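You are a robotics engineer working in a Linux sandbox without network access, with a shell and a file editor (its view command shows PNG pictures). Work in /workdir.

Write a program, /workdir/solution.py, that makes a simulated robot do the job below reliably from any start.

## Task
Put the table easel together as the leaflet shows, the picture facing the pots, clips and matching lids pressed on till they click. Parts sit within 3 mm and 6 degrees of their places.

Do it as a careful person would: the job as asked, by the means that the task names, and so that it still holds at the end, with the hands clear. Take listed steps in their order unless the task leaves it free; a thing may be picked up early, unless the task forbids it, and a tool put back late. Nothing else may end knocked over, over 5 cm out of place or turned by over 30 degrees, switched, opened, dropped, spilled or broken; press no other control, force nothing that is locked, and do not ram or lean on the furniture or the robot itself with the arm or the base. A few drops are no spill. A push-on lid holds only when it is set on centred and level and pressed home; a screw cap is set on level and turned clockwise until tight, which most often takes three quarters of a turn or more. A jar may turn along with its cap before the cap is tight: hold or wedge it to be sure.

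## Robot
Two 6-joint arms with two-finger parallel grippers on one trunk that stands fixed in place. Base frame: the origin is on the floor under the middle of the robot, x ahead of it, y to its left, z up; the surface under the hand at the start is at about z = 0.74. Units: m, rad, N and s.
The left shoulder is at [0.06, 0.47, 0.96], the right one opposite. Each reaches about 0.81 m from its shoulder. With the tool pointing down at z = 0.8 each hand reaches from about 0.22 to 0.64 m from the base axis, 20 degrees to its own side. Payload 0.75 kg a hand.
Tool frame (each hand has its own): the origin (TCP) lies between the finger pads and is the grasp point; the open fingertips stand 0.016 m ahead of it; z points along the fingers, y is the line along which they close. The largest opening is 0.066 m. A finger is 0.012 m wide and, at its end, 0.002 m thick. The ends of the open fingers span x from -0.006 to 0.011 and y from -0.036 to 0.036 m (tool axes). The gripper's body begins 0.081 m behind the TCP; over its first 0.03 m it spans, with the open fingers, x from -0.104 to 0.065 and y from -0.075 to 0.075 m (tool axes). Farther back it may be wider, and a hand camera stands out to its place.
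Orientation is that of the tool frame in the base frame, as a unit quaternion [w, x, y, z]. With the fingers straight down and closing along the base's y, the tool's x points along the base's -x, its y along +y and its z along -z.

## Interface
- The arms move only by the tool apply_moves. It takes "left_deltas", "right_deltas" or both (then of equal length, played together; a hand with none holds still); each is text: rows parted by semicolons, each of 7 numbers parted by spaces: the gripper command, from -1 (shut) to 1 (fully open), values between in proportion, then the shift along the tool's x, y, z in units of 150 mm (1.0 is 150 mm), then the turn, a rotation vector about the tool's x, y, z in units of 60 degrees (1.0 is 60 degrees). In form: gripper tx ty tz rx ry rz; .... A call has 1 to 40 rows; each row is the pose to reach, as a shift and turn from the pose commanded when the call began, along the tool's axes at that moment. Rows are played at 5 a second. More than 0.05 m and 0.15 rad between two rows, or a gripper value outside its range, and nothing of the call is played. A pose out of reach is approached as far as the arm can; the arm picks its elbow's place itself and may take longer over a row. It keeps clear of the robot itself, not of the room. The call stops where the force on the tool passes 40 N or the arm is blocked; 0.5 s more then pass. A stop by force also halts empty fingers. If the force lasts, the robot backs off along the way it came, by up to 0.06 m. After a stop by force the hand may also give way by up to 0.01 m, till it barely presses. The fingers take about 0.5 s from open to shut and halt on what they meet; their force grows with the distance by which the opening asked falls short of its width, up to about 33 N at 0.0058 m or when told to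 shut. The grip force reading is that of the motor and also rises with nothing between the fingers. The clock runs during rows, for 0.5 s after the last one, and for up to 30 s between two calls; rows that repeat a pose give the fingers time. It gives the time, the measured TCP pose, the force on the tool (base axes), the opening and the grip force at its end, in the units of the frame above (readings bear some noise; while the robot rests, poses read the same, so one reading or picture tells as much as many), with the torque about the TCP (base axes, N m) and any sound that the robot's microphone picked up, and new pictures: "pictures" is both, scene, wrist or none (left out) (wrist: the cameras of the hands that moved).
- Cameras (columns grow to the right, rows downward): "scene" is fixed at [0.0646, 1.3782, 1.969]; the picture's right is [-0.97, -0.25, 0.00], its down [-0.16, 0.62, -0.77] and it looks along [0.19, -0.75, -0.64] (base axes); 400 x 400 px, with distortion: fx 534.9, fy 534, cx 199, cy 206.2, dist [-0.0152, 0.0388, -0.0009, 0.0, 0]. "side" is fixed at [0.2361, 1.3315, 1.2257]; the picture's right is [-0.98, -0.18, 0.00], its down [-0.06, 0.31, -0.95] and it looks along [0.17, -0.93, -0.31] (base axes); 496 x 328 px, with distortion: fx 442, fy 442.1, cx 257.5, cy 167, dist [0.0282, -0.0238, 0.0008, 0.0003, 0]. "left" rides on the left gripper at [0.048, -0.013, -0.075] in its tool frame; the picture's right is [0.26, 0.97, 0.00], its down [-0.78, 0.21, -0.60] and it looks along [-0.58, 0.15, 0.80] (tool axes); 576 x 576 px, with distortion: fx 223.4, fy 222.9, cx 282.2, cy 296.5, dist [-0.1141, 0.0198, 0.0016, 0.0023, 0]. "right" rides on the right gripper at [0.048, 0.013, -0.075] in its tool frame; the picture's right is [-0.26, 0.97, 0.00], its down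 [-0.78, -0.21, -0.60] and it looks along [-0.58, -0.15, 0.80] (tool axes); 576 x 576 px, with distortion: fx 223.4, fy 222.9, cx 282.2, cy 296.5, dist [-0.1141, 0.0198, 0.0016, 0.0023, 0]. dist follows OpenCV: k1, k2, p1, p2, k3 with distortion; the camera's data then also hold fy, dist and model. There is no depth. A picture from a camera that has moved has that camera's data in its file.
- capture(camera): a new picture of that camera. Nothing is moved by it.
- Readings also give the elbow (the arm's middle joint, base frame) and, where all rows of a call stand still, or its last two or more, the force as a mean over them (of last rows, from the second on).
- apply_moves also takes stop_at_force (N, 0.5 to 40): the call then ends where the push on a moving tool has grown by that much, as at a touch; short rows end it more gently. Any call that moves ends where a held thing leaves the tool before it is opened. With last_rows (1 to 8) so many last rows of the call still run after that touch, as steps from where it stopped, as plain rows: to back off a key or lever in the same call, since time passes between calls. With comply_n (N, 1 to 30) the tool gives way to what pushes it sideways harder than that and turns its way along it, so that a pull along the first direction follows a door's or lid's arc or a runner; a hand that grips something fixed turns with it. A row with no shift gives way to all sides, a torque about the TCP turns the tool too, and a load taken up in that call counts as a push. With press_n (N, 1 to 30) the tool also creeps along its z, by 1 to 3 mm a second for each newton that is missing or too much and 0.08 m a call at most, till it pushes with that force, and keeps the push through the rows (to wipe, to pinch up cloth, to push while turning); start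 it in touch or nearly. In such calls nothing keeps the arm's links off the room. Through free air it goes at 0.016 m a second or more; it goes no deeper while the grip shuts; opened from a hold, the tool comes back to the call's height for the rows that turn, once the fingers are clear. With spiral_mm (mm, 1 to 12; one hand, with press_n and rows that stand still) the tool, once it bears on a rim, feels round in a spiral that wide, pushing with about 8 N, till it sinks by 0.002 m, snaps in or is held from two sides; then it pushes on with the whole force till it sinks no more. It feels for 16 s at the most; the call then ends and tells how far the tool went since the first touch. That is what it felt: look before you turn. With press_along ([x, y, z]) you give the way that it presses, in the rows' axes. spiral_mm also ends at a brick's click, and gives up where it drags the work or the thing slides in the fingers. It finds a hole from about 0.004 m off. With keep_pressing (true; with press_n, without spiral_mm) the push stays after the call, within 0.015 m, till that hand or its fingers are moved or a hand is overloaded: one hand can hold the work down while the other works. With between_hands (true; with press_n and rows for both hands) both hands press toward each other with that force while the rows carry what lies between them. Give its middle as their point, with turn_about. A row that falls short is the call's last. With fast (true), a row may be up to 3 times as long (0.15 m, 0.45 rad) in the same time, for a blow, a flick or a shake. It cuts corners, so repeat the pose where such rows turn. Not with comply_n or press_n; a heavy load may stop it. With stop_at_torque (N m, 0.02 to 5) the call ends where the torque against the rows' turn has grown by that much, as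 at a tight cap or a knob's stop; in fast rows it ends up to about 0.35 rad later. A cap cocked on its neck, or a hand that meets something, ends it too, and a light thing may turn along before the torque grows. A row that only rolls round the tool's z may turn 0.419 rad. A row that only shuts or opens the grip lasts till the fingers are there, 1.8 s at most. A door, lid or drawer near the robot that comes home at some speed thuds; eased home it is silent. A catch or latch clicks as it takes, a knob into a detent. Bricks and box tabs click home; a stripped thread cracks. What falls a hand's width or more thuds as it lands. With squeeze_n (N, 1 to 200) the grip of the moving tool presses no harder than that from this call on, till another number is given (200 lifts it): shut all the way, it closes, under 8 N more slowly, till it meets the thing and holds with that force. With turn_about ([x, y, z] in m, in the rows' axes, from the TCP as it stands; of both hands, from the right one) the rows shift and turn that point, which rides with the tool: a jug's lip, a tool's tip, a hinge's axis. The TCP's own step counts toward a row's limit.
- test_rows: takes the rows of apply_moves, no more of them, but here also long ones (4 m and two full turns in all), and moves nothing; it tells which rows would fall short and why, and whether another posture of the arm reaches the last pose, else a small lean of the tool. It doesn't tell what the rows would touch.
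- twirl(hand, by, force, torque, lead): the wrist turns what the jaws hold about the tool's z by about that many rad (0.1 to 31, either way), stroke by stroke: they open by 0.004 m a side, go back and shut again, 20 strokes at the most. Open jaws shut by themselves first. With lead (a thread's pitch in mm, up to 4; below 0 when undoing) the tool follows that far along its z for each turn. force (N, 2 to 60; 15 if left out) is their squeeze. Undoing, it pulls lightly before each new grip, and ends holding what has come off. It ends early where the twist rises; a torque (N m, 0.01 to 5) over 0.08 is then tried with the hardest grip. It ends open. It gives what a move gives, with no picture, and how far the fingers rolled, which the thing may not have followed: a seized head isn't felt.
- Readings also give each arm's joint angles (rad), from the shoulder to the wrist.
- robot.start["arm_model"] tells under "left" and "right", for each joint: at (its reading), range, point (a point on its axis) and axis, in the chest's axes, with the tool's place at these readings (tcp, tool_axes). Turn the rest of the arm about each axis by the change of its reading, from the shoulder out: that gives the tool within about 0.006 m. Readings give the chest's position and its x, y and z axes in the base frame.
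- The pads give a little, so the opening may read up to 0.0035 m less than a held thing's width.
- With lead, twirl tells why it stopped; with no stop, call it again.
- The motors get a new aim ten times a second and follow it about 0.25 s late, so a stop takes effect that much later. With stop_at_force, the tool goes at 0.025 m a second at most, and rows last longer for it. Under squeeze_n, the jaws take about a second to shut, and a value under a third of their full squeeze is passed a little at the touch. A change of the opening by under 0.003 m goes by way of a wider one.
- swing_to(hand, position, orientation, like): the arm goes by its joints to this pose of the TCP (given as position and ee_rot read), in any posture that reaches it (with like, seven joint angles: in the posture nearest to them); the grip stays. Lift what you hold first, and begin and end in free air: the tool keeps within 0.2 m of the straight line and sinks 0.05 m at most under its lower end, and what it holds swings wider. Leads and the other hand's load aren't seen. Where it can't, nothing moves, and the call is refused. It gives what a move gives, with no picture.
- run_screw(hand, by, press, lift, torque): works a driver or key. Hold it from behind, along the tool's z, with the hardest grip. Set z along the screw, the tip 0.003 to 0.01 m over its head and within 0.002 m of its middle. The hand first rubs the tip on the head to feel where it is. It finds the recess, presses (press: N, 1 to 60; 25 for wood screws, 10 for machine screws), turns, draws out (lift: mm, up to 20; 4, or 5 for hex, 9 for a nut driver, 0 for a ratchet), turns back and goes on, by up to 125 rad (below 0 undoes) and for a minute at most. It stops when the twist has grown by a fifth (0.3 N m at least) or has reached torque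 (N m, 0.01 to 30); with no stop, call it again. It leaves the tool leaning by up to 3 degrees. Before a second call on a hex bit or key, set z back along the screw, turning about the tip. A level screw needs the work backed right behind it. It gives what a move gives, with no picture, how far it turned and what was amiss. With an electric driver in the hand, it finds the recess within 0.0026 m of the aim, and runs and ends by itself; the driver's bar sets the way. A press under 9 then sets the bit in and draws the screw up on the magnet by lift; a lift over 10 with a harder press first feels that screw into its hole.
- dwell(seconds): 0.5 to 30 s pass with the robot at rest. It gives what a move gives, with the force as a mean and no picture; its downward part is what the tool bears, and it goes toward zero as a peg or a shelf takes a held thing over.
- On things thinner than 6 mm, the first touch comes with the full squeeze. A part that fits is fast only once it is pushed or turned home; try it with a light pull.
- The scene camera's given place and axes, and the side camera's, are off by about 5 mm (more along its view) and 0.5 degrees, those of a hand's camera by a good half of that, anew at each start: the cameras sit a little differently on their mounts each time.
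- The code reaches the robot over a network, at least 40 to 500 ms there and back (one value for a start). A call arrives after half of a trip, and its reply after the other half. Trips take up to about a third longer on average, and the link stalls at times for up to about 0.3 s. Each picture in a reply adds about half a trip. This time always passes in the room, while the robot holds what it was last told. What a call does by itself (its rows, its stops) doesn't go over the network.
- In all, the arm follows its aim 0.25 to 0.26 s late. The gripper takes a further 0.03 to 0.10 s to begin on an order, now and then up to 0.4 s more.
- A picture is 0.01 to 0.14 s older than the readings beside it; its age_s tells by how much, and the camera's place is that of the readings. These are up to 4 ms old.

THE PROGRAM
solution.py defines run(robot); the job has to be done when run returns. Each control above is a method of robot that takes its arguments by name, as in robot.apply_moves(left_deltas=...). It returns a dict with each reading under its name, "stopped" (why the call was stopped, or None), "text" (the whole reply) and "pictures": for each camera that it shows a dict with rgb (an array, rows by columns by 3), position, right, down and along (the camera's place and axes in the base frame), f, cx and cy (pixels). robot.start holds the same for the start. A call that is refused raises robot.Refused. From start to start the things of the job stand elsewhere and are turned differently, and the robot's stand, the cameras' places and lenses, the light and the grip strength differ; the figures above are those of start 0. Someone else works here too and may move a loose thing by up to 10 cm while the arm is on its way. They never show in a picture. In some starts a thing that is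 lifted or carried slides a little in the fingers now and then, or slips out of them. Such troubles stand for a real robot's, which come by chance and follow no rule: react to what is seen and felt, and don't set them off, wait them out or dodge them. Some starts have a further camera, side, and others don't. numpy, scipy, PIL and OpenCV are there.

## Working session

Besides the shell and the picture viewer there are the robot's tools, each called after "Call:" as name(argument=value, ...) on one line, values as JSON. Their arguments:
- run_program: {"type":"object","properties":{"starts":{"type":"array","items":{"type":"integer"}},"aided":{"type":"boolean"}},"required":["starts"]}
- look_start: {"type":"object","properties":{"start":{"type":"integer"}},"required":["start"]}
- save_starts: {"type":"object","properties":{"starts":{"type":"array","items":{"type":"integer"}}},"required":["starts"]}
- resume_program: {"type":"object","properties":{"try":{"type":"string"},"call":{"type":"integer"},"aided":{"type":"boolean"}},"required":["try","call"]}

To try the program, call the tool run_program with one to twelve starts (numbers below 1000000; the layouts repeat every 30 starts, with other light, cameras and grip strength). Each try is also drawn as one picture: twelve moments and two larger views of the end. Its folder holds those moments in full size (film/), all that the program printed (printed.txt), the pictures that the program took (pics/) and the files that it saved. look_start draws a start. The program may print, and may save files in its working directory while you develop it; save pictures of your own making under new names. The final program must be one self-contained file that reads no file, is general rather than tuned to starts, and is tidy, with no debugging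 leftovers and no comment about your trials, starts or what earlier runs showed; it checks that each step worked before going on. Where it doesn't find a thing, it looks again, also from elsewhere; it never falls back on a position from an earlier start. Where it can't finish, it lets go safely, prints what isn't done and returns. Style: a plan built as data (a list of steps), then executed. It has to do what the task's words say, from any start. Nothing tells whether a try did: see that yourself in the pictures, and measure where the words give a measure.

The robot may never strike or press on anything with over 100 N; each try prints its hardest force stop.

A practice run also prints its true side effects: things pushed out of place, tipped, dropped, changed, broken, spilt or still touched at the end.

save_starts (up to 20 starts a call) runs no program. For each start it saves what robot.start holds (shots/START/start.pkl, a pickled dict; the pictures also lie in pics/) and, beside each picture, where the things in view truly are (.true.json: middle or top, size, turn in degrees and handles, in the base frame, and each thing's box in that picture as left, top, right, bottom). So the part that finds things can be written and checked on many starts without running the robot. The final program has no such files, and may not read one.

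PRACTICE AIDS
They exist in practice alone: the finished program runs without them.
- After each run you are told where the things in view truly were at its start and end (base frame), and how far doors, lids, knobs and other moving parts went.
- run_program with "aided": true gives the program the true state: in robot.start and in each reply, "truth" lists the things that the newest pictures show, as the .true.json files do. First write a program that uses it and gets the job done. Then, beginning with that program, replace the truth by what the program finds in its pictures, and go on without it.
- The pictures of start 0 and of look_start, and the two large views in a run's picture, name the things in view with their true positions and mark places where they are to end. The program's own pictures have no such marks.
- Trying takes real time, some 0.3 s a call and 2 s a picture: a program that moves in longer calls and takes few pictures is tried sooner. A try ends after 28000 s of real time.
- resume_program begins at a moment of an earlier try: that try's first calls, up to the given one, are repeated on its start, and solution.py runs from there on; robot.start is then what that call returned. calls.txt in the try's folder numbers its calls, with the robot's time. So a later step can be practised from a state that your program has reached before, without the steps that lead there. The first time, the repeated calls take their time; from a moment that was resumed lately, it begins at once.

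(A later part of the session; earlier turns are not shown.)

```bash
cd /workdir; cat src/k_hand.py src/k_insert.py src/k_relay.py
```

```text
# ---------------------------------------------------------------- taking and leaving things

IN_HAND = spread([2.5, 0.5, 2.5], [1, 3, 1])  # how unsure a held thing's pose is, about the pinch and in the tool's axes


class Lost(Trouble):
    """A thing is not where it was thought to be."""

    def __init__(self, thing, how):
        super().__init__(f'the {thing.kind.name} {how}')
        self.thing = thing


class Hands(Scene):
    """Taking things, seeing how they lie in the hand, and setting them down."""

    def approach(self, arm, T, short=0):
        """Brings the tool to a pose, or to so far short of it; the other arm makes way if it has to."""
        arm.trim = np.eye(4)
        (ease, goal), other = arm.ease(T), arm.partner
        if ease < -0.01:
            raise Trouble(f'the {arm.name} arm does not reach that far')
        crowded = not other.load and self.space(arm, arm.between(arm.q, goal), []).min() < 0.035
        nodes = None if crowded else self.route(arm, goal)
        if nodes is None and not other.load:
            self.park(other)
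        self.travel(arm, goal, nodes, short)

    def grasp(self, arm, thing, number, variant=0):
        """Takes hold of a thing by one of its kind's grips, looking at it on the way."""
        kind = thing.kind
        grip, width = kind.variants[variant] @ kind.grips[number], kind.widths[number]
        arm.opening = min(width + kind.gapes[variant], OPEN)
        self.approach(arm, thing.T @ grip @ pose(-Z * BACK))
        standoff = arm.T
        try:
            for back, sd in ((BACK / 2, spread(5, 2.5)), (0, spread(2, 1))):
                planned = thing.T @ grip
                if not self.confirm(thing, [self.look(arm)], sd):
                    raise Lost(thing, 'is not in its place')
                if apart(planned, thing.T @ grip)[0] > 0.012:
                    raise Trouble(f'the {kind.name} has shifted')
                arm.close_in(thing.T @ grip @ pose(-Z * back), 0.012)
            arm.fingers(0)
            print('  width', arm.width)  # DEV
            if not -0.0045 < arm.width - width < 0.003:
                arm.fingers(max(arm.width, width) + 2 * PLAY)
                raise Lost(thing, 'is not between the fingers')
        except Trouble:
            arm.line(standoff, 0.015)
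            raise
        at_pinch = pose(-PINCH) @ inv(arm.T) @ thing.T @ grip @ pose(PINCH)
        thing.carrier, arm.load, arm.grip = arm, thing, number
        between_pads = nudge(np.eye(4), twist_to(np.eye(4), at_pinch) * [1, 0, 1, 0, 1, 0])
        thing.relative = pose(PINCH) @ between_pads @ pose(-PINCH) @ inv(kind.grips[number])

    def check_grip(self, arm):
        thing = arm.load
        if thing and arm.width < thing.kind.widths[arm.grip] - 0.004:
            thing.ride(None)
            arm.load = None
            raise Lost(thing, 'has slipped out')

    def inspect(self, arm):
        """Sees how the held thing lies between the fingers."""
        self.check_grip(arm)
        thing, view, fits = arm.load, self.look(arm), []
        for slack in (1, 3, 6):
            T = match([view], [(thing.kind, thing.T)], IN_HAND * slack ** np.array([1, 0, 1, 0.4, 1, 0.4]), (), arm.T @ pose(PINCH)) @ thing.T
            fits.append(Sighting(view, thing.kind, T, spread(0.5, 0.5)))
            if fits[-1].quality > 0.75:
                break
        best = max(fits, key=lambda sighting: sighting.quality)
        if best.quality > 0.55:
            thing.T = best.T

    def lift(self, arm, by):
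        arm.line(shifted(arm.T, by), 0.012)
        self.check_grip(arm)

    def carry(self, arm, T):
        """Brings the held thing to a pose, allowing for how it has shifted in the hand on the way."""
        self.approach(arm, T @ inv(arm.load.relative), 0.05)
        self.inspect(arm)
        self.approach(arm, T @ inv(arm.load.relative))
        self.check_grip(arm)

    def set_down(self, arm, T):
        """Sets the held thing on the table."""
        thing = arm.load
        self.carry(arm, shifted(T, way_out(thing)))
        arm.close_in(shifted(T, Z * 0.012) @ inv(thing.relative))
        arm.press(shifted(T, np.outer([0.007, 0.003, 0, -0.003], Z)) @ inv(thing.relative), -Z, [0, 0.5, 1, 2])
        self.release(arm)
        thing.T = T
        if not self.confirm(thing, [self.look(arm)], spread(5, 3)):
            raise Lost(thing, 'is not where it was set down')

    def hand_over(self, arm, T, number, variant):
        """Holds the thing out at a pose, for the other hand to take by a grip."""
        self.carry(arm, T)
        self.grasp(arm.partner, arm.load, number, variant)
        self.open_hand(arm)

    def release(self, arm, carrier=None):
        arm.load.ride(carrier)
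        self.open_hand(arm)

    def open_hand(self, arm):
        """Opens the fingers and draws the hand back along them."""
        thing, arm.load = arm.load, None
        arm.fingers(thing.kind.widths[arm.grip] + 2 * PLAY)
        arm.line(arm.T @ pose(-Z * BACK), 0.015)

    def compare(self, views, bearers=(), sd=spread(3, 1)):
        """Fits the base, some parts on it, what the hands hold and the arms' trims to pictures of one moment.

        Returns how well each thing fitted, from 0 to 1."""
        fixed, held = [self.base, *bearers], [view.arm.load for view in views if view.arm.load]
        sight = lambda view, thing, T, sd: (thing, Sighting(view, thing.kind, T, sd, self.blockers(thing)))
        seen = []
        for view in views:
            motion = match([view], [(thing.kind, thing.T) for thing in fixed], sd, self.blockers(*fixed))
            seen += [sight(view, thing, motion @ thing.T, spread(1.5, 1)) for thing in fixed]
        self.reconcile(views, seen, [self.base], sd)
        before = {thing: thing.relative for thing in [*bearers, *held]}
        for thing in [*bearers, *held]:
            pivot, slack = (thing.carrier.T @ pose(PINCH), IN_HAND) if thing in held else (thing.T, SEATED)
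            thing.T = match(views, [(thing.kind, thing.T)], slack, self.blockers(thing), pivot) @ thing.T
        seen = [sight(view, thing, thing.T, spread(1, 0.7)) for view in views for thing in [*fixed, *held]]
        self.reconcile(views, seen, [*fixed, *held], sd / 3)
        quality = {thing: np.average([0] + [s.quality for t, s in seen if t is thing], weights=[3] + [s.count for t, s in seen if t is thing])
                   for thing in [*fixed, *held]}
        for thing, relative in before.items():
            thing.relative = thing.relative if quality[thing] > 0.45 else relative
        return quality

    def reconcile(self, views, seen, things, sd):
        """Moves the things and trims the arms so that they agree with the sightings."""
        arms = list({view.arm: None for view in views})
        seen = [(thing, sighting.weigh(spread(0.15, 0.05))) for thing, sighting in seen if sighting.quality > 0.45]
        pivots = [arm.T for arm in arms] + [t.carrier.T @ pose(PINCH) if t.carrier in self.arms else t.T for t in things]
        spreads = [spread(1.5, 0.4)] * len(arms)
        spreads += [sd * [1, 1, 0.01, 0.01, 0.01, 1] if t is self.base else IN_HAND if t.carrier in self.arms else SEATED for t in things]
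        cameras, poses = {view: view.T for view in views}, {thing: thing.T for thing in self.things}

        def motions(x):
            own = dict(zip([*arms, *things], np.array(pivots) @ pose(x[:, :3], x[:, 3:]) @ inv(np.array(pivots))))
            return lambda body: own.get(getattr(body, 'carrier', None), np.eye(4)) @ own.get(body, np.eye(4))

        def misfits(x):
            moved = motions(x)
            return [sighting.misfit(moved(sighting.view.arm) @ cameras[sighting.view], moved(thing) @ poses[thing]) for thing, sighting in seen]

        moved = motions(adjust(spreads, misfits))
        for arm in arms:
            arm.trim = moved(arm) @ arm.trim
        for thing in things:
            thing.T = moved(thing) @ poses[thing]
        for view in views:
            view.arm.place(view)


SEATED = spread(1, 1.5)


# ---------------------------------------------------------------- setting a part in

HOOKING = [(3, -5, 5, 0), (0, -5, 5, 1.5), (0, -3, 5, 2.5), (0, -1, 5, 2.5), (0, 1, 5, 2.5), (0, 3, 5, 2.5), (0, 5, 5, 2.5), (0, 6.5, 5, 2.5),
           (-2, 5.5, 4.5, 3), (-4, 3.5, 3, 3), (-6, 1.5, 1.5, 3), (-8, 0, 0, 3)]
LOWERING = [(1, 0, 0, 0), (-1, 0, 0, 0), (-3, 0, 0, 0), (-5, 0, 0, 0), (-7, 0, 0, 0.5), (-8, 0, 0, 1)]
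# Rows of: height over the rim (mm), slide (mm), tilt (degrees) and push (N).


class Insertion:
    """One hand sets the part that it holds into its place, while the other hand's camera watches."""

    def __init__(self, job, arm, step, entry):
        self.job, self.arm, self.observer, self.step, self.entry = job, arm, arm.partner, step, entry
        self.part, self.bearers, self.turn, self.give = arm.load, [bearer.part for bearer in step.on], np.eye(4), step.give()
        self.rows = HOOKING if step.hook else LOWERING

    @property
    def target(self):
        return self.job.base.T @ self.give @ self.entry

    def tool(self, height, slide=0, tilt=0):
        """The tool's pose with the part at a height over its place, slid (mm) and tilted (degrees) about its hooking edge."""
        edge = self.turn @ pose(X * self.step.hook)
        motion = edge @ pose((slide * MM, 0, height)) @ spin(Y, np.sign(self.step.hook) * tilt * DEG) @ inv(edge)
        return self.target @ motion @ inv(self.part.relative)

    def miss(self):
        """From where the part's joints belong to where they are."""
        return apply(inv(self.target) @ self.part.T, self.step.joints) - self.step.joints

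    def height(self):
        return self.miss()[:, 2].max()

    def say(self, label, quality={}):  # DEV
        print('    %-6s' % label, (self.miss() / MM).round(1).tolist(), (twist_to(np.eye(4), inv(self.target) @ self.part.T)[3:] / DEG).round(1), self.arm.force, np.round(list(quality.values()), 2))  # DEV

    def look(self):
        job = self.job
        for sd in (spread(3, 1), spread(8, 2.5)):
            job.check_grip(self.arm)
            quality = job.compare([job.look(self.arm), job.look(self.observer)], self.bearers, sd)
            self.say('look', quality)  # DEV
            if max(quality[thing] for thing in [job.base, *self.bearers]) > 0.6 and quality[self.part] > 0.45:
                return
            job.inspect(self.arm)
        raise Lost(job.base, f'or the {self.step.name} cannot be made out')

    def watch(self):
        """Brings the other hand's camera to where it shows the joints from another side than this hand's does."""
        joints = apply(self.target, self.step.joints + Z * (self.step.depth + 0.004))
        own = unit(self.arm.camera(self.arm.q)[:3, 3] - joints.mean(0))
        points = (joints[:, None] + RANDOM.normal(size=(12, 3)).clip(-1, 1) * [0.015, 0.015, 0.004]).reshape(-1, 3)
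        ranges = np.array([0.13, 0.17, 0.22, 0.28]) + norm(np.ptp(joints, axis=0)) / 4
        self.observer.opening = OPEN
        self.job.visit(self.observer, self.job.viewpoints(self.observer, points, ranges, [self.part], lambda sight: -0.6 * abs(sight @ own)))

    def press(self, poses, forces):
        return self.arm.press(poses, -self.target[:3, 2], forces)

    def enter(self):
        """Lowers the part from where it hovers until it is some way in. False if it has landed on the rim."""
        arm, depth = self.arm, self.step.depth
        self.look()
        self.give = self.step.give()
        arm.line(self.tool(depth + 0.014, *self.rows[0][1:3]), 0.008)
        self.say('line')  # DEV
        arm.drift = np.zeros(6)
        for height in (0.0095, 0.005):
            arm.close_in(self.tool(depth + height, *self.rows[0][1:3]))
            self.say('close')  # DEV
        self.press([self.tool(depth + height * MM, slide, tilt) for height, slide, tilt, _ in self.rows], [row[3] for row in self.rows])
        self.say('in')  # DEV
        if self.step.clicks and arm.clicks:
            return True
        self.look()
        return self.height() < depth - 0.0025

    def seat(self):
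        """Lowers the part the rest of the way and presses, ever harder, until it is home. False if it does not get there."""
        arm, step = self.arm, self.step
        heights = np.linspace(self.height(), 0, int(max(self.height(), 0) / 0.003) + 2)
        self.press([self.tool(height) for height in heights], np.linspace(0, 2, len(heights)))
        self.say('down')  # DEV
        for force in range(5, step.force + 1, 5):
            if arm.clicks if step.clicks else self.height() < 0.001:
                break
            self.press([self.tool(0)] * 3, [force - 2, force, force])
            self.say('push%d' % force)  # DEV
        return arm.clicks if step.clicks else self.height() < 0.004

    def leave(self):
        """Eases off and leaves the part centred."""
        job, arm, step = self.job, self.arm, self.step
        self.give[0, 3] *= step.kind.round
        for _ in range(3):
            self.press([self.tool(self.miss()[:, 2].mean())], [0])
            self.say('ease')  # DEV
            if step.kind not in (PICTURE, CLIP) or abs(self.miss()[0, 0]) < MM:
                break
        job.release(arm, job.base)
        step.part, self.part.relative = self.part, step.place @ inv(step.entry) @ self.part.relative

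    def run(self):
        job, arm, step = self.job, self.arm, self.step
        job.carry(arm, self.tool(step.depth + HOVER) @ self.part.relative)
        self.watch()
        job.ck('hover')  # DEV
        arm.clicks = 0
        for _ in range(4):
            if self.enter() and self.seat():
                return self.leave()
            job.lift(arm, self.target[:3, 2] * (step.depth + HOVER - self.height()))
            self.turn = self.turn @ spin(Z, np.pi)
        step.failed_holds.append((arm, arm.grip))
        raise Trouble(f'the {step.name} does not go in')


# ---------------------------------------------------------------- choosing arm and grip

OUTLINE = np.array([(3, 0, 5, 10), (2, 0, -20, 24), (0, 0, -52, 36), (0, -48, -92, 32), (0, 48, -92, 32), (0, 0, -110, 42), (0, 0, -160, 42),
                    (50, 0, -93, 28), (-82, 0, -113, 32)]) * MM  # a few balls round the gripper


@dataclass(eq=False)
class Station:
    """A pose at which a thing is taken or left, with what each hold costs there and under which variant."""
    T: np.ndarray
    costs: np.ndarray
    variants: np.ndarray
    aloft: bool = False


class Relay:
    """Finds the cheapest chain of holds that brings a thing to a goal. A hold is an arm with one of the kind's grips.

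    From one hold to the next, the thing is set on the table or handed over in the air."""

    def __init__(self, hands, kind, whim=0):
        self.hands, self.kind = hands, kind
        self.holds = list(itertools.product(hands.arms, range(len(kind.grips))))
        pinches = apply(kind.grips, PINCH[None])[:, 0] - kind.shape.middle
        effort = 12 * norm(pinches[:, :2], axis=1) + 6 * pinches[:, 2] + 0.6 * kind.grips[:, 2, 2]
        self.efforts = 1 + np.tile(effort - effort.min(), 2) + whim * RANDOM.random(len(self.holds))

    def station(self, solids, T, rise, aloft=False, **needs):
        merits = np.hstack([self.hands.holds(arm, self.kind, T, rise, solids, **needs) for arm in self.hands.arms])
        in_slot = self.kind is RAIL and T[2, 3] > TABLE + 0.008  # where tilting it would lever at the slot
        tilts = np.arccos(self.kind.variants[:len(merits), 2, 2].clip(-1, 1)) * (5 if in_slot else 1)
        costs = np.where(merits > 0, 1.5 * np.exp(-merits.clip(0) / 0.004) + 2 * np.exp(-merits.clip(0) / 0.0008), np.inf) + 5 * tilts[:, None]
        if self.kind.round:  # it is carried upright, so forearm and wrist should have little to roll
            q = np.hstack([arm.solve((T @ self.kind.symmetries)[:, None] @ self.kind.grips) for arm in self.hands.arms])
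            now = [arm.q * (arm.load is not None and arm.grip == grip) for arm, grip in self.holds]
            costs += (q - now) ** 2 @ [0, 0, 0, 0.2, 0, 0.1]
        return Station(T, costs.min(0), costs.argmin(0), aloft)

    def start(self, thing):
        if thing.carrier is None:
            return self.station(self.hands.solids(thing), thing.T, way_out(thing), askew=True)
        held = np.array([hold == (thing.carrier, thing.carrier.grip) for hold in self.holds])
        return Station(thing.T, np.where(held, 0, np.inf), held * 0)

    def on_table(self, thing, count, shun=()):
        """Stations at free places, drawn by chance."""
        poses = pose(RANDOM.uniform((0.22, -0.55, TABLE), (0.64, 0.55, TABLE), (1500, 3)), np.outer(RANDOM.uniform(0, 2 * np.pi, 1500), Z))
        points, solids = apply(poses, self.kind.skin), [*self.hands.solids(thing), *shun]
        room = clearance(points, 0, solids[1:], 0.045)
        merits = room - 0.06 * apart(poses, thing.T)[0] + 0.03 * RANDOM.random(len(poses))
        usable = np.flatnonzero((room > 0.015) & self.hands.on_table(points).all(1))
        return [self.station(solids, poses[k], way_out(thing)) for k in usable[np.argsort(-merits[usable])[:count]]]

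    def in_air(self, thing, count):
        poses = pose(RANDOM.uniform((0.3, -0.1, 0.95), (0.5, 0.1, 1.15), (count, 3)), Rotation.random(count, RANDOM).as_rotvec())
        poses = poses @ pose(-self.kind.shape.middle)
        solids = self.hands.solids(thing)
        return [self.station(solids, T, Z * 0, aloft=True) for T in poses[clearance(apply(poses, self.kind.skin), 0, solids) > 0.03]]

    def clash(self, station, first, second):
        """Which of these holds cannot be had at once: those of one arm, and those whose hands would meet."""
        kind, count = self.kind, len(self.kind.grips)
        centres = [apply(kind.variants[station.variants[holds]] @ kind.grips[holds % count], OUTLINE[:, :3]) for holds in (first, second)]
        gaps = norm(centres[0][:, None, :, None] - centres[1][:, None], axis=-1) - OUTLINE[:, 3] - OUTLINE[:, 3:]
        return (gaps.min((2, 3)) < 0.025) | (first[:, None] // count == second // count)

    def chain(self, start, goals, stations):
        """The cost of the best chain, its first hold, and the station to which that leads with the hold that follows."""
        costs = np.array([goal.costs for goal in goals]) + self.efforts
        costs, sequels = costs.min(0), [(goals[k], None) for k in costs.argmin(0)]
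        for _ in range(3):
            remaining = costs.copy()
            for station in stations:
                first, second = np.flatnonzero(station.costs < np.inf), np.flatnonzero(station.costs + remaining < np.inf)
                if len(second):
                    onward = np.tile((station.costs + remaining)[second], (len(first), 1))
                    if station.aloft:
                        onward = np.where(self.clash(station, first, second), np.inf, onward + 1)
                    for hold, cost, then in zip(first, (station.costs + self.efforts)[first] + onward.min(1), second[onward.argmin(1)]):
                        if cost < costs[hold]:
                            costs[hold], sequels[hold] = cost, (station, then)
        hold = (start.costs + costs).argmin()
        return (start.costs + costs)[hold], hold, *sequels[hold]

    def plan(self, things, goals):
        """The first leg of the best way for one of the things to one of the goals."""
        starts, stations = [self.start(thing) for thing in things], [[] for _ in things]
        for patience in (3.5, 5, 6.5, 8, 10, np.inf):
            chains = [self.chain(start, goals, own) for start, own in zip(starts, stations)]
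            best = np.argmin([cost - 3 * (start.T[2, 2] < 0.5) for start, (cost, *_) in zip(starts, chains)])
            cost, hold, station, then = chains[best]
            if cost < patience:
                T = station.T @ self.kind.symmetries[station.variants[hold]]
                taker = (self.holds[then][1], abs(station.variants[then] - station.variants[hold])) if station.aloft else None
                return Leg(things[best], *self.holds[hold], starts[best].variants[hold], T, then is None, taker)
            for thing, start, own in zip(things, starts, stations):
                if start.costs.min() < np.inf and min(goal.costs.min() for goal in goals) < np.inf:
                    own += self.on_table(thing, 12) if self.kind not in (SIDE, PICTURE) else []
                    own += self.in_air(thing, 20) if self.kind in (SIDE, PICTURE, RAIL) and patience > 4 else []
        raise Stuck(things[RANDOM.integers(len(things))])


class Stuck(Trouble):
    """As things stand, there is no way to move a thing."""

    def __init__(self, thing):
        super().__init__(f'no hand can bring the {thing.kind.name} there')
        self.thing = thing


@dataclass
class Leg:
    """One carry: the thing, the hold and variant by which it is taken, and the pose to which it is brought."""
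    thing: Thing
    arm: Arm
    grip: int
    variant: int
    T: np.ndarray
    last: bool
    taker: tuple  # the grip and variant by which the other hand takes the thing over, if it does
```

```bash
cd /workdir; cat src/i_scene.py src/g_arm.py
```

```text
# ---------------------------------------------------------------- knowing where things are

SWEEP = [((0.55, -0.42, 1.04), 10, 20, 0), ((0.52, -0.22, 1.0), 100, 25, -30), ((0.5, -0.16, 1.06), 10, 25, 0),
         ((0.42, -0.05, 1.0), 45, 25, 75), ((0.33, -0.08, 1.06), 10, 5, 0), ((0.3, -0.06, 0.99), 10, 38, -70),
         ((0.36, -0.24, 0.99), 60, 40, 10), ((0.33, -0.45, 1.06), 0, 5, 0)]
UNSEEN = [box(200, 1100, -800, 800, 0, 915), box(690, 1100, -500, 500, 0, 1005)]
INVENTORY = [[LEAFLET, SIDE, SIDE], [BLOCK, PICTURE], [RAIL, RAIL, REST, *POTS.values(), *LIDS.values(), CLIP, CLIP]]
FIXTURES = (LEAFLET, BLOCK, REST)


class Scene(Room):
    """The room as the hand cameras show it."""

    def look(self, arm):
        return arm.look(arm.partner)

    def blockers(self, *without):
        return blockers_of(thing for thing in self.things if thing not in without)

    def on_table(self, points):
        i, j = np.moveaxis(np.clip(np.rint((points - GRID[0, 0])[..., :2] / CELL).astype(int), 0, np.subtract(self.table.shape, 1)), -1, 0)
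        return self.table[i, j]

    def overview(self, arm, number):
        place, heading, lean, roll = SWEEP[number]
        return arm.solve(aimed(np.multiply(place, [1, -arm.side, 1]), -arm.side * heading, lean, -arm.side * roll))

    def park(self, arm):
        if not arm.load and abs(arm.q - self.overview(arm, -1)).max() > 0.1:
            self.travel(arm, self.overview(arm, -1))

    def sweep(self):
        """Pictures of the whole table from both hands, which end parked."""
        views = []
        self.park(self.arms[1])
        for arm in self.arms:
            arm.opening = arm.opening if arm.load else OPEN
            for q in [self.overview(arm, number) for number in range(len(SWEEP)) if not arm.load]:
                if self.space(arm, q[None], self.solids(), OPEN)[0] > MARGIN and self.visit(arm, [q]):
                    views.append(self.look(arm))
        return views

    def peer(self, place, size=0.04, toward=Z * 1.5):
        """Brings a free hand to where it has a good view of a place, from a side chosen partly by chance. Returns its arm, if it did."""
        side = unit(RANDOM.normal(size=3) * [1, 1, 0] + toward)
        arm = max(self.arms, key=lambda arm: arm.side * place[1] + RANDOM.normal() * 0.06 - bool(arm.load))
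        self.park(arm.partner)
        arm.opening = OPEN
        points = place + np.insert(circle(0, 0, size, 8), 2, 0.02, axis=1)
        if self.visit(arm, self.viewpoints(arm, points, size + np.array([0.17, 0.24, 0.33]), liking=lambda sight: sight @ side)):
            return arm

    def glance(self, places, size=0.04):
        arms = (self.peer(place, size) for place in places)
        return [self.look(arm) for arm in arms if arm]

    def survey(self):
        """Calibrates the arms and finds everything."""
        self.unknown = UNSEEN
        for arm in self.arms:
            arm.swing(self.overview(arm, -1))
        views = self.sweep()
        for arm in self.arms:
            own = [view for view in views if view.arm is arm]
            arm.find_camera(own)
            arm.find_blue(own)
        for _ in range(3):
            if self.calibrate([view.arm.place(view) for view in views]):
                break
            views += self.glance([(x, y, TABLE) for x in (0.4, 0.55) for y in (-0.12, 0, 0.12)])
        else:
            raise Trouble('the base was not found')
        self.table = Evidence(views).table()
        self.read_rings(views)
        self.take_stock(views)

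    def calibrate(self, views):
        """Finds the base, and fits both arms to how their pictures show it. False if too few do."""
        def sightings(T, sd):
            found = [Sighting(view, BASE, match([view], [(BASE, T)], sd) @ T, sd) for view in views]
            return [sighting.weigh(spread(0.7, 0.12)) for sighting in found if sighting.quality > 0.78 and sighting.count > 60]

        def misfits(x):
            calibration = dict(zip(self.arms, x.reshape(-1)[6:].reshape(2, -1)))
            return [seen.misfit(seen.view.arm.camera(seen.view.q, calibration[seen.view.arm]), nudge(T, x[0])) for seen in good]

        for _, guess in Evidence(views, area=Evidence(views).table()).guesses(BASE)[:3]:
            good, T = max([(sightings(T, spread([25, 25, 12], 3.5)), T) for T in ways_round(BASE, guess)], key=lambda found: len(found[0]))
            if min(sum(seen.view.arm is arm for seen in good) for arm in self.arms) >= 3:
                for again in (True, False):
                    x = adjust(np.r_[spread([50, 50, 0.01], [0.01, 0.01, 10]), CALIBRATION_SPREAD, CALIBRATION_SPREAD].reshape(-1, 6), misfits)
                    T = nudge(T, x[0])
                    for arm, calibration in zip(self.arms, x[1:].reshape(2, -1)):
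                        arm.calibration = calibration
                    views = [view.arm.place(view) for view in views]
                    good = sightings(T, spread(3, 0.6)) if again else good
                self.base = Thing(BASE, T)
                self.things = [self.base]
                return True
        return False

    def read_rings(self, views):
        """Which colour the ring round each well has."""
        ring = lambda x: np.insert(circle(x, -67.5, 25), 2, 20, axis=1) * MM
        agreement = lambda order: sum(painted(views, colour, self.base.T, ring(x), Z) for colour, x in zip(order, WELLS))
        self.wells = dict(zip(max(itertools.permutations(PAINTS), key=agreement), WELLS))

    def confirm(self, thing, views, sd):
        """Whether the pictures show a thing about where it is thought to be; if so, its pose is brought up to date."""
        blockers = self.blockers(thing)
        views = clearest(views, thing.kind, thing.T, blockers)
        T, quality, _ = locate(views, thing.kind, thing.T, sd, blockers) if views else (thing.T, 0, 0)
        if quality > 0.55:
            thing.T = T
        return quality > 0.55

    def gone(self, thing, views):
        """Whether the pictures show a thing's place well, but not the thing."""
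        views = [view for view in views if len(view.outline(thing.kind.shape, thing.T, self.blockers(thing))[0]) > 40]
        return bool(views) and not self.confirm(thing, views, spread(4, 2))

    def take_stock(self, views, lost=()):
        """Checks the loose things against the pictures and searches for those that are missing, if need be from elsewhere."""
        lost = [*lost, *[thing for thing in self.things if thing.carrier is None and thing is not self.base and self.gone(thing, views)]]
        self.things = [thing for thing in self.things if thing not in lost]
        for attempt in range(4):
            if attempt:
                views = views[-16:] + self.glance(self.hiding_places(views, lost))
            missing = []
            for kinds in INVENTORY:
                evidence = Evidence(views, self.things, self.table)
                for number, kind in enumerate(kinds):
                    if len(self.all(kind)) <= kinds[:number].count(kind):
                        found = evidence.find(kind)
                        (self.things if found else missing).append(found or kind)
            if not set(missing) - set(FIXTURES if attempt else ()):
                break
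            self.unknown = UNSEEN if set(missing) & {LEAFLET, SIDE, PICTURE} else self.unknown
        self.things += [thing for thing in lost if thing.kind in FIXTURES and thing.kind in missing]
        self.unknown = []
        self.ground(views)

    def search(self, lost):
        """Looks for a thing, beginning round where it was last seen, and keeping clear of where it may be."""
        riders = [thing for thing in self.things if thing.carrier is lost]
        place, radius = lost.middle * [1, 1, 0] + Z * TABLE, lost.kind.shape.radius
        height = 0.2 if riders else 0.02 + lost.kind.shape.high[2]
        self.unknown = [(pose(place), Z * height, radius + 0.1)]
        views = self.glance([place] * 3, radius)
        if lost is not self.base:
            return self.take_stock(views, [lost])
        found = Evidence(views, [thing for thing in self.things if thing not in [lost, *riders]], self.table).find(BASE, riders)
        lost.T = level(found.T) if found else lost.T
        self.unknown = []
        self.take_stock(views)

    def ground(self, views):
        """Fits once more, as standing on the table, the boards that nothing else bears."""
        for thing in self.all(SIDE, RAIL, PICTURE):
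            T, middle = thing.T, np.r_[thing.middle[:2], TABLE + 0.005]
            if thing.carrier is None and min(distances(middle, bearer.boxes()[0]) for bearer in self.all(BASE, BLOCK, REST)) > 0.02:
                thing.T = shifted(T, Z * (TABLE - apply(T, thing.kind.skin)[:, 2].min()))
                if not self.confirm(thing, views, spread([7, 7, 0.5], 1)):
                    thing.T = T

    def hiding_places(self, views, lost, count=5):
        """Where things were lost, and where the pictures show the least of the bare table."""
        gaps = cv2.blur((1 - Evidence(views, self.things, self.table).of('blue', 0)) * self.table, (9, 9))
        for thing in self.things:
            gaps[distances(GRID + Z * 0.005, thing.boxes()[0]) < 0.012] = 0
        gaps *= np.min([norm(GRID - arm.shoulder, axis=2) for arm in self.arms], 0) < 0.76
        places = [thing.middle * [1, 1, 0] + Z * TABLE for thing in lost[:2]]
        while len(places) < count:
            places.append(GRID.reshape(-1, 3)[(gaps * RANDOM.uniform(0.5, 1, gaps.shape)).argmax()])
            gaps[norm(GRID - places[-1], axis=2) < 0.08] = 0
        return sorted(places, key=lambda place: place[1])


# ---------------------------------------------------------------- an arm

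STIFFNESS = np.array([200, 265, 227, 140, 100, 30])  # of the joints (N m per rad)
CALIBRATION_SPREAD = np.r_[np.array([1, 0.7, 0.7, 2.5, 2.5, 2.5]) * DEG, 1e-6, 0.02, 0.02, 0.03, 0.03, 1e-6,
                           spread([6, 6, 3], 0.2), spread(0.5, 0.3)]


class Arm(Chain):
    """An arm with its calibration. Poses are true ones, as far as the calibration knows."""

    def __init__(self, robot, name):
        super().__init__(1 if name == 'left' else -1)
        self.robot, self.name, self.partner = robot, name, None
        self.calibration = np.zeros(len(CALIBRATION_SPREAD))
        self.trim = np.eye(4)  # what the last pictures added to the calibration, good for poses nearby
        self.drift = np.zeros(6)  # by how much the last moves missed their goal
        self.opening, self.load, self.grip, self.blue, self.sure, self.clicks = OPEN, None, None, TABLE_BLUE, False, 0
        self.note(robot.start)
        self.command = self.tool(self.q)
        self.given_mount = self.mount = inv(self.tool(self.q)) @ self.given_camera(robot.start['pictures'][name])

    @staticmethod
    def given_camera(picture):
        return frame(picture['position'], picture['right'], picture['down'], picture['along'])

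    def note(self, reply):
        self.q = self.joints(pose(reply[self.name + '_position'], Rotation.from_quat(np.roll(reply[self.name + '_ee_rot'], -1)).as_rotvec()))
        self.width = reply[self.name + '_width']
        self.force = np.array(reply[self.name + '_ft_force'])  # DEV
        self.clicks += any(sound in line for line in reply['text'].splitlines() if line.startswith('heard') for sound in ('snap', 'click'))
        return reply

    def bent(self, q, calibration):
        return q + calibration[:6] + calibration[6:12] * self.levers(q)

    def stand(self, calibration):
        return self.trim @ pose(self.shoulder) @ pose(calibration[12:15], calibration[15:18]) @ pose(-self.shoulder)

    def true(self, q, calibration=None):
        calibration = self.calibration if calibration is None else calibration
        return self.stand(calibration) @ self.tool(self.bent(q, calibration))

    def camera(self, q, calibration=None):
        calibration = self.calibration if calibration is None else calibration
        return self.true(q, calibration) @ pose(calibration[18:21], calibration[21:]) @ self.mount

    @property
    def T(self):
        return self.true(self.q)

    def solve(self, T):
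        """The readings at which the tool is truly at T."""
        bent = self.joints(inv(self.stand(self.calibration)) @ T)
        q = bent - self.calibration[:6]
        return q + bent - self.bent(q, self.calibration)

    def ease(self, T):
        """How far within reach and the joints' limits poses are (m; negative beyond), and their joint angles."""
        q = self.solve(T)
        limits = np.minimum(q - LOWEST, HIGHEST - q).min(-1)
        stretch = np.maximum(self.stretch(self.tool(q)), self.stretch(inv(self.stand(self.calibration)) @ T))
        return np.minimum(np.maximum(REACH - stretch, (UTMOST_REACH - stretch) / 5), limits * 0.1), q

    def balls(self, q, width=None):
        """Centres and radii of balls that fill the gripper and the forearm."""
        hand = hand_balls(self.width if width is None else width)
        _, forearm, _, tool = self.links(self.bent(q, self.calibration))
        stand = self.stand(self.calibration)
        centres = [apply(stand @ tool, hand[..., :3]), apply(stand @ forearm, np.outer([0, 0.07, 0.13, 0.19, 0.25], Z))]
        return np.concatenate(centres, -2), np.r_[hand.reshape(-1, *hand.shape[-2:])[0, :, 3], np.full(5, 0.042)]

    def swing(self, q):
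        """Goes to joint angles in free air; unlike rows, this does not depend on the pose last commanded."""
        q = q - self.rest_offset(q, 0)
        T = self.tool(q)
        self.note(self.robot.swing_to(hand=self.name, position=T[:3, 3].tolist(), like=np.insert(q, 2, 0).tolist(),
                                      orientation=np.roll(Rotation.from_matrix(T[:3, :3]).as_quat(), 1).tolist()))
        self.command, self.sure = T, True

    def settle(self):
        """In free air, makes sure again of the pose last commanded."""
        if not self.sure:
            self.swing(self.q)

    def play(self, commands, **options):
        """Plays commanded tool poses as rows. Returns why it was stopped, if it was."""
        for first in range(0, len(commands), 40):
            chunk = commands[first:first + 40]
            steps = twist_to(np.eye(4), inv(self.command) @ chunk) / np.repeat([0.15, np.pi / 3], 3)
            rows = ';'.join(' '.join('%.6f' % value for value in [2 * self.opening / OPEN - 1, *step]) for step in steps)
            reply = self.note(self.robot.apply_moves(**{self.name + '_deltas': rows}, **options))
            self.command = chunk[-1]
            if reply['stopped']:
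                self.partner.note(reply)
                for arm in (self, self.partner):
                    arm.command, arm.sure = arm.tool(arm.q), False
                return reply['stopped']

    def follow(self, path, tendency=0, lead=0):
        """Goes through joint angles, commanding ahead of each by what the joints will trail."""
        steps = np.diff(np.vstack([self.q, path]), axis=0) * min(len(path), 4) + tendency
        aims = path + lead - self.rest_offset(path, np.clip(steps / 0.003, -1, 1))
        commands, last = [], self.q + (self.joints(self.command) - self.q + np.pi) % (2 * np.pi) - np.pi
        for aim in aims:
            distance, angle = apart(self.tool(last), self.tool(aim))
            commands.extend(np.linspace(last, aim, int(max(distance / 0.047, angle / 0.145)) + 2)[1:])
            last = aim
        return self.play(self.tool(np.array(commands)))

    def between(self, start, end, step=0.04):
        """Joint angles evenly from start (left out) to end, with the tool moving about a step each time."""
        poses = self.tool(np.linspace(start, end, 9))
        distance, angle = apart(poses[:-1], poses[1:])
        return np.linspace(start, end, int(max(8 * distance.max(), 2.5 * angle.max(), 0.2 * abs(end - start).max()) / step) + 2)[1:]

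    def line(self, T, step=0.02):
        """Moves the tool straight to a pose."""
        twist = twist_to(self.T, T)
        count = int(max(norm(twist[:3]), norm(twist[3:]) * 0.2) / step) + 1
        return self.follow(self.solve(nudge(self.T, np.outer(np.arange(1, count + 1) / count, twist))))

    def close_in(self, T, step=0.008):
        """Like `line`, for moves that go on in one direction: each makes up for what the earlier ones missed by."""
        stopped = self.line(nudge(T, -self.drift), step)
        self.drift = np.clip(self.drift + 0.4 * twist_to(T, self.T), -spread(5, 1), spread(5, 1))
        return stopped

    def press(self, poses, way, forces):
        """Goes through poses at which something may be in the way, pushing along a direction with a force (N) at each.

        The command leads by what that force bends each joint, so that the tool does not push sideways as well."""
        poses = nudge(np.array(poses), -self.drift)
        path = self.solve(poses)
        pinch = lambda q: apply(self.true(q), PINCH[None])[..., 0, :]
        levers = (pinch(path[-1] + 1e-6 * np.eye(6)) - pinch(path[-1])) @ way * 1e6
        return self.follow(path, self.solve(shifted(poses, way * 0.003)) - path, np.outer(forces, levers / STIFFNESS))

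    def fingers(self, opening, **options):
        self.opening = min(opening, OPEN)
        return self.play(self.tool(self.q - self.rest_offset(self.q, 0))[None], **options)

    def look(self, other):
        picture = self.robot.capture(camera=self.name)['pictures'][self.name]
        self.q = self.joints(self.given_camera(picture) @ inv(self.given_mount))
        view = View(picture)
        view.arm, view.q, view.hands = self, self.q, [(arm, arm.q, arm.width) for arm in (self, other)]
        return self.place(view)

    def place(self, view):
        """Gives a picture of this arm's its pose as now calibrated, and masks out this hand, the trunk and the other arm."""
        view.T, view.blue, view.free[:] = self.camera(view.q), self.blue, 1
        view.free[int(0.84 * view.size[1]):] = 0
        for (arm, q, width), sign in itertools.product(view.hands, (-1, 1)):
            for part in finger(sign, width):
                view.hide(apply(arm.true(q), part))
        for x, y in itertools.product((0, 60, 120), range(-600, 600, 60)):
            view.hide(np.insert(rectangle(x, x + 60, y, y + 60), 2, 842, axis=1) * MM)
        other, q, width = view.hands[1]
        centres, radii = other.balls(q, width)
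        view.hide_balls(centres[radii > 0], radii[radii > 0])
        return view

    def find_blue(self, views):
        """Learns how this camera shows the table: as the bluer half of what lies in the middle."""
        rgb = np.vstack([view.colours(GRID[40:120:2, 50:270:2])[0] for view in views]).astype(float)
        blueness = (rgb[:, 2] - rgb[:, 0]) / (rgb.sum(1) + 30)
        self.blue = np.median(rgb[blueness >= np.median(blueness)], 0)

    def find_camera(self, views):
        """Corrects the camera's place on the hand from where its pictures show the open fingertips."""
        shifts = []
        for view in views:
            bare = copy.copy(view)
            bare.T, bare.free = self.mount, np.ones_like(view.free)
            tips = match([bare], [(FINGERTIPS, np.eye(4))], spread(3.5, 0.01))
            shifts.append(Sighting(bare, FINGERTIPS, tips, spread(3.5, 0.01)).T[:3, 3])
        self.mount = shifted(self.mount, -np.median(shifts, 0))
```

```bash
cd /workdir; cat paper.py; cat ed.py; cat build.py; cat devrun.py; cat mk.sh; sed -n 1,200p src/f_seek.py
```

```text
"""dry run of the planning on saved scenes: no robot, no pictures"""
from dev import *
import sys,time,core
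ROUTES='-r' in sys.argv
class PaperArm(Arm):
    def follow(s,path,tendency=0,lead=0): s.q=path[-1].copy(); s.clicks=1
    def fingers(s,opening,**k): s.opening=min(opening,OPEN); s.width=opening or s.want-.001
    def settle(s): pass
class Paper(Job):
    def ck(s,l):
        if l=='trouble' and not hasattr(s,'saved'): s.saved=1; c=copy.copy(s); s.__class__=Job; [setattr(a,'__class__',Arm) for a in s.arms]; save(s,'stuck/%s.pkl'%n.replace('/','_')); s.__class__=Paper; [setattr(a,'__class__',PaperArm) for a in s.arms]
    def look(s,arm): return None
    def confirm(s,*a): return True
    def inspect(s,arm): pass
    def compare(s,views,bearers=(),sd=None): return {t:1 for t in s.things}
    def grasp(s,arm,thing,number,variant=0):
        arm.want=thing.kind.widths[number]; arm.width=min(arm.want+thing.kind.gapes[variant],OPEN); super().grasp(arm,thing,number,variant)
    def route(s,arm,goal):
        r=super().route(arm,goal) if ROUTES else np.array([arm.q,goal])
        if r is None: print('   NOROUTE',arm.name,arm.load and arm.load.kind.name,arm.q.round(2),goal.round(2),(s.space(arm,np.array([arm.q,goal]),s.solids(arm.load))*1e3).round(1))
        return r
    def viewpoints(s,*a,**k): return super().viewpoints(*a,**k) if ROUTES else []
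    def search(s,lost): pass
    def face(s,step,steps): return step.error()
    def sweep(s): return []
    def take_stock(s,*a): pass
Insertion.say=lambda *a:None
for n in [a for a in sys.argv[1:] if a[0]!='-']:
    t=time.time(); print('=====',n)
    j=restore(f'scenes/{n}.pkl' if n.isdigit() else __import__('glob').glob(n+'*')[0],cls=Paper); j.robot.Refused=KeyError; j.stubborn=set(); j.setbacks=0
    for a in j.arms: a.__class__=PaperArm; a.clicks=0; a.drift=np.zeros(6)
    steps=fresh_steps(j) if hasattr(j,'steps') and not n.isdigit() else leaflet_steps(j.wells); j.steps=steps; (j.work(steps) if n.isdigit() else all(j.attempt(j.do,s,steps) for s in steps if not s.done)); print('#####',n,'not done',[s.name for s in steps if not s.done],'%.0fs'%(time.time()-t),flush=True)
def rep(f,a,b,n=1):
    p='/workdir/src/'+f+'.py' if '.' not in f else '/workdir/'+f; s=open(p).read()
    assert s.count(a)>=1,(f,a)
    assert n==0 or s.count(a)==n,(f,a,s.count(a))
    open(p,'w').write(s.replace(a,b))
def between(f,a,b,new):
    p='/workdir/src/'+f+'.py'; s=open(p).read(); i=s.index(a); k=s.index(b,i+1) if b else len(s)
    open(p,'w').write(s[:i]+new+s[k:])
import glob,sys,re
def source(skip=()): return ''.join(open(f).read() for f in sorted(glob.glob('/workdir/src/*.py')) if not any(s in f for s in skip))
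def clean(s):
    s=''.join(l for l in s.splitlines(True) if '# DEV' not in l).replace('job.steps = ','')
    s=re.sub(r'\n\n\n+(?=    )','\n\n',s)
    return re.sub(r'\n\n\n\n+','\n\n\n',s).rstrip()+'\n'
if __name__=='__main__':
    open('/workdir/core.py','w').write(source())
    if len(sys.argv)>1: open('/workdir/solution.py','w').write(clean(source()))
import sys; sys.path.insert(0,'/workdir')
from dev import *
def run(robot): main(robot)
#!/bin/bash
# mk.sh run_start/ck_NNN [only...]
p=$1; shift; o=""; for x in "$@"; do o="$o'$x',"; done
printf "import sys; sys.path.insert(0,'/workdir')\nfrom dev import *\ndef run(robot): main(robot,'$p',($o))\n" > /workdir/solution.py
# ---------------------------------------------------------------- finding things anywhere on the table

CELL = 5 * MM
GRID = np.stack(np.meshgrid(np.arange(0.1, 1.1, CELL), np.arange(-0.8, 0.8, CELL), [TABLE], indexing='ij'), -1)[:, :, 0]
LEVELS = np.array([6, 16, 28, 40, 70, 110]) * MM


def blockers_of(things):
    return [(thing.kind.shape, thing.T) for thing in things]


def clearest(views, kind, T, blockers, most=4):
    """Those few views that show most of a thing."""
    counts = np.array([len(view.outline(kind.shape, T, blockers)[0]) for view in views])
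    return [views[k] for k in np.argsort(-counts)[:most] if counts[k] >= max(10, counts.max() / 4)]


def collide(one, other):
    """Whether two things would be in each other; parts may sit in slots and wells."""
    slotted = {one.kind, other.kind} & {BASE, BLOCK, REST} or one.carrier or other.carrier
    return clearance(apply(one.T, one.kind.skin)[None], 0, other.boxes())[0] < (-0.018 if slotted else -0.004)


def painted(views, colour, T, points, facing):
    """How much these points on a face have this colour, in the views that see that face."""
    views = [view for view in views if (view.T[:3, 3] - apply(T, points)[0]) @ T[:3, :3] @ facing > 0]
    return np.concatenate([[0], *[view.likeness(colour, view.colours(apply(T, points))[0]) for view in views]]).mean()


def front_shown(views, kind, T):
    return painted(views, 'yellow', T, np.insert(circle(-35, 84, 19), 1, -3, axis=1) * MM, -Y) if kind is PICTURE else 0


class Evidence:
    """Maps of an area of the table, at several heights, of how well the pictures agree on a colour."""

    def __init__(self, views, known=(), area=np.ones(GRID.shape[:2], bool)):
        self.views, self.known, self.area, self.samples = views, list(known), area, {}

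    def sample(self, view, level, pale):
        """Cells that a view shows at a height with the table behind them (for pale things, the bare table), and their colours."""
        if (view, level, pale) not in self.samples:
            cells, eye = np.flatnonzero(self.area), view.T[:3, 3]
            points = GRID.reshape(-1, 3)[cells] + Z * level
            landing = eye + (points - eye) * (eye[2] - TABLE) / max(eye[2] - TABLE - level, 0.01)
            i, j = np.clip(np.rint((landing - GRID[0, 0])[:, :2] / CELL).astype(int), 0, np.subtract(self.area.shape, 1)).T
            keep = np.flatnonzero(self.area[i, j] & view.shows(view.project(points)))
            for thing in self.known:
                if pale or thing.kind.shape.high[2] > 0.1:
                    local = apply(inv(thing.T), np.vstack([eye, (landing if pale else points)[keep]]))
                    keep = keep[~thing.kind.shape.hides(local[0], local[1:])]
            self.samples[view, level, pale] = cells[keep].astype(np.int32), view.colours(points[keep])[0]
        return self.samples[view, level, pale]

    def of(self, colour, level):
        total, weight = np.zeros(self.area.size), np.full(self.area.size, 0.2)
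        for view in self.views:
            cells, rgb = self.sample(view, level, colour == 'pale')
            rays = view.T[:3, 3] - GRID.reshape(-1, 3)[cells] - Z * level
            worth = abs(rays[:, 2]) / (0.2 + norm(rays, axis=1)) ** 2
            total[cells] += worth * view.likeness(colour, rgb)
            weight[cells] += worth
        agreed = (total / weight).reshape(self.area.shape).astype(np.float32)
        for solid in [solid for thing in self.known for solid in thing.boxes()]:
            agreed[distances(GRID + Z * level, solid) < 4 * MM] = 0
        return agreed

    def table(self):
        """The cells that belong to the table."""
        blue = cv2.morphologyEx((self.of('blue', 0) > 0.5).astype(np.uint8), cv2.MORPH_OPEN, np.ones((5, 5)))
        _, labels, sizes, _ = cv2.connectedComponentsWithStats(blue)
        cells = np.argwhere(blue * (sizes[labels, cv2.CC_STAT_AREA] > 1500))
        if not len(cells):
            raise Trouble('the table is not in view')
        corners = cv2.boxPoints(cv2.minAreaRect(cells[:, ::-1].astype(np.int32)))
        return cv2.erode(cv2.fillConvexPoly(np.zeros_like(blue), np.rint(corners).astype(np.int32), 1), np.ones((5, 5))) > 0

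    def guesses(self, kind):
        """The poses at which a thing's colour fills its outline and stops there, each after its score, best first."""
        reach = np.arange(-int(kind.shape.radius / CELL) - 5, int(kind.shape.radius / CELL) + 6) * CELL
        patch = np.stack(np.meshgrid(reach, reach, [TABLE], indexing='ij'), -1)[:, :, 0]
        found = []
        for lying, stance in enumerate(kind.stances):
            height = 0.02 if kind is LEAFLET else apply(stance, kind.skin)[:, 2].max() - TABLE
            levels = {LEVELS[abs(LEVELS - share * height).argmin()] for share in (0.35, 0.75)}
            maps = {level: self.of(kind.colour, level) for level in levels}
            turns = 1 if lying else len(kind.symmetries)
            poses = spin(Z, np.arange(0, 360 / turns, 15 if turns > 2 else 10) * DEG) @ stance
            poses = shifted(poses, -apply(poses, kind.shape.middle)[:, 0] * [1, 1, 0])
            scores = np.zeros((len(poses), *GRID.shape[:2]), np.float32)
            for (score, T), level in itertools.product(zip(scores, poses), levels):
                gap = np.min([distances(patch + Z * min(level, height), solid) for solid in Thing(kind, T).boxes()], 0)
                inside, around = gap < 2.5 * MM, (gap > 10 * MM) & (gap < 24 * MM)
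                score += cv2.filter2D(maps[level], -1, inside / inside.sum() - 0.8 * around / around.sum()) / len(levels)
            best = scores.max(0)
            for i, j in np.argwhere((best == cv2.dilate(best, np.ones((7, 7)))) & (best > 0.12)):
                T = shifted(poses[scores[:, i, j].argmax()], GRID[i, j] * [1, 1, 0])
                found.append((best[i, j] - 0.06 * bool(lying), T))
        if kind is PICTURE:
            rests = [thing.T for thing in self.known if thing.kind is REST] or [T for _, T in self.guesses(REST)[:1]]
            found += [(0.7, T @ spin(Z, turn * np.pi / 2) @ pose((0, 0.052, 0.004))) for T in rests for turn in range(4)]
        return sorted(found, key=lambda guess: -guess[0])

    def find(self, kind, riders=(), tries=9):
        """A thing of this kind that is not known yet, or None. Riders are things that stand on it."""
        results = []
        for score, guess in self.guesses(kind)[:tries]:
            for T in ways_round(kind, guess):
                T, sd = self.seated(kind, T)
                blockers = blockers_of(self.known) + [(rider.kind.shape, T @ rider.relative) for rider in riders]
                views = clearest(self.views, kind, T, blockers)
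                if views:
                    T, quality, count = locate(views, kind, T, sd, blockers)
                    T, quality, count = locate(views, kind, T, sd / 2, blockers) if 0.4 < quality < 0.8 else (T, quality, count)
                    if quality > 0.48 and not any(collide(Thing(kind, T), thing) for thing in self.known):
                        likely = 0.3 * score + 0.15 * front_shown(views, kind, T) - 0.08 * (T[2, 2] < -0.7)
                        results.append((quality - 3 / count + likely, len(results), T))
            if results and max(results)[0] > 0.95:
                break
        if results and max(results)[0] > 0.68:
            self.known.append(Thing(kind, max(results)[2]))
            self.known[-1].quality = sorted(r[0] for r in results)[::-1]  # DEV
            return self.known[-1]

    def seated(self, kind, T):
        """A guess lifted onto what may bear it, and how unsure it is."""
        if kind in (SIDE, PICTURE, RAIL):
            return shifted(T, Z * 0.01), spread([*(8 + 14 * abs(T[:2, 0]) * (kind is not SIDE)), 8], [4, 4, 6])
        if kind in (LEAFLET, BASE):
            return T, spread([15, 15, 2], [0.5, 0.5, 5])
        middle = apply(T, kind.shape.middle)[0]
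        floors = [apply(thing.T, thing.kind.skin)[:, 2].max() for thing in self.known if thing.kind in (BASE, BLOCK, REST)
                  and distances(np.r_[middle[:2], TABLE + 0.005], thing.boxes()[0]) < 0]
        return (shifted(T, Z * (max(floors) - TABLE)), spread(7, [5, 5, 10])) if floors else (T, spread([6, 6, 1.5], [0.7, 0.7, 10]))


def ways_round(kind, T):
    """The poses of a thing that fill the same outline as T."""
    about_middle = lambda turn: T @ pose(kind.shape.middle) @ turn @ pose(-kind.shape.middle)
    if kind is RAIL and abs(T[2, 2]) > 0.7:
        return [T, about_middle(spin(X, np.pi))]
    if kind.round and abs(T[2, 2]) > 0.7:
        return [T, about_middle(spin(X, np.pi))] if kind in LIDS.values() else [T]
    return [T, about_middle(spin(T[2, :3], np.pi / (2 if kind in (CLIP, BLOCK, REST) else 1)))]
```

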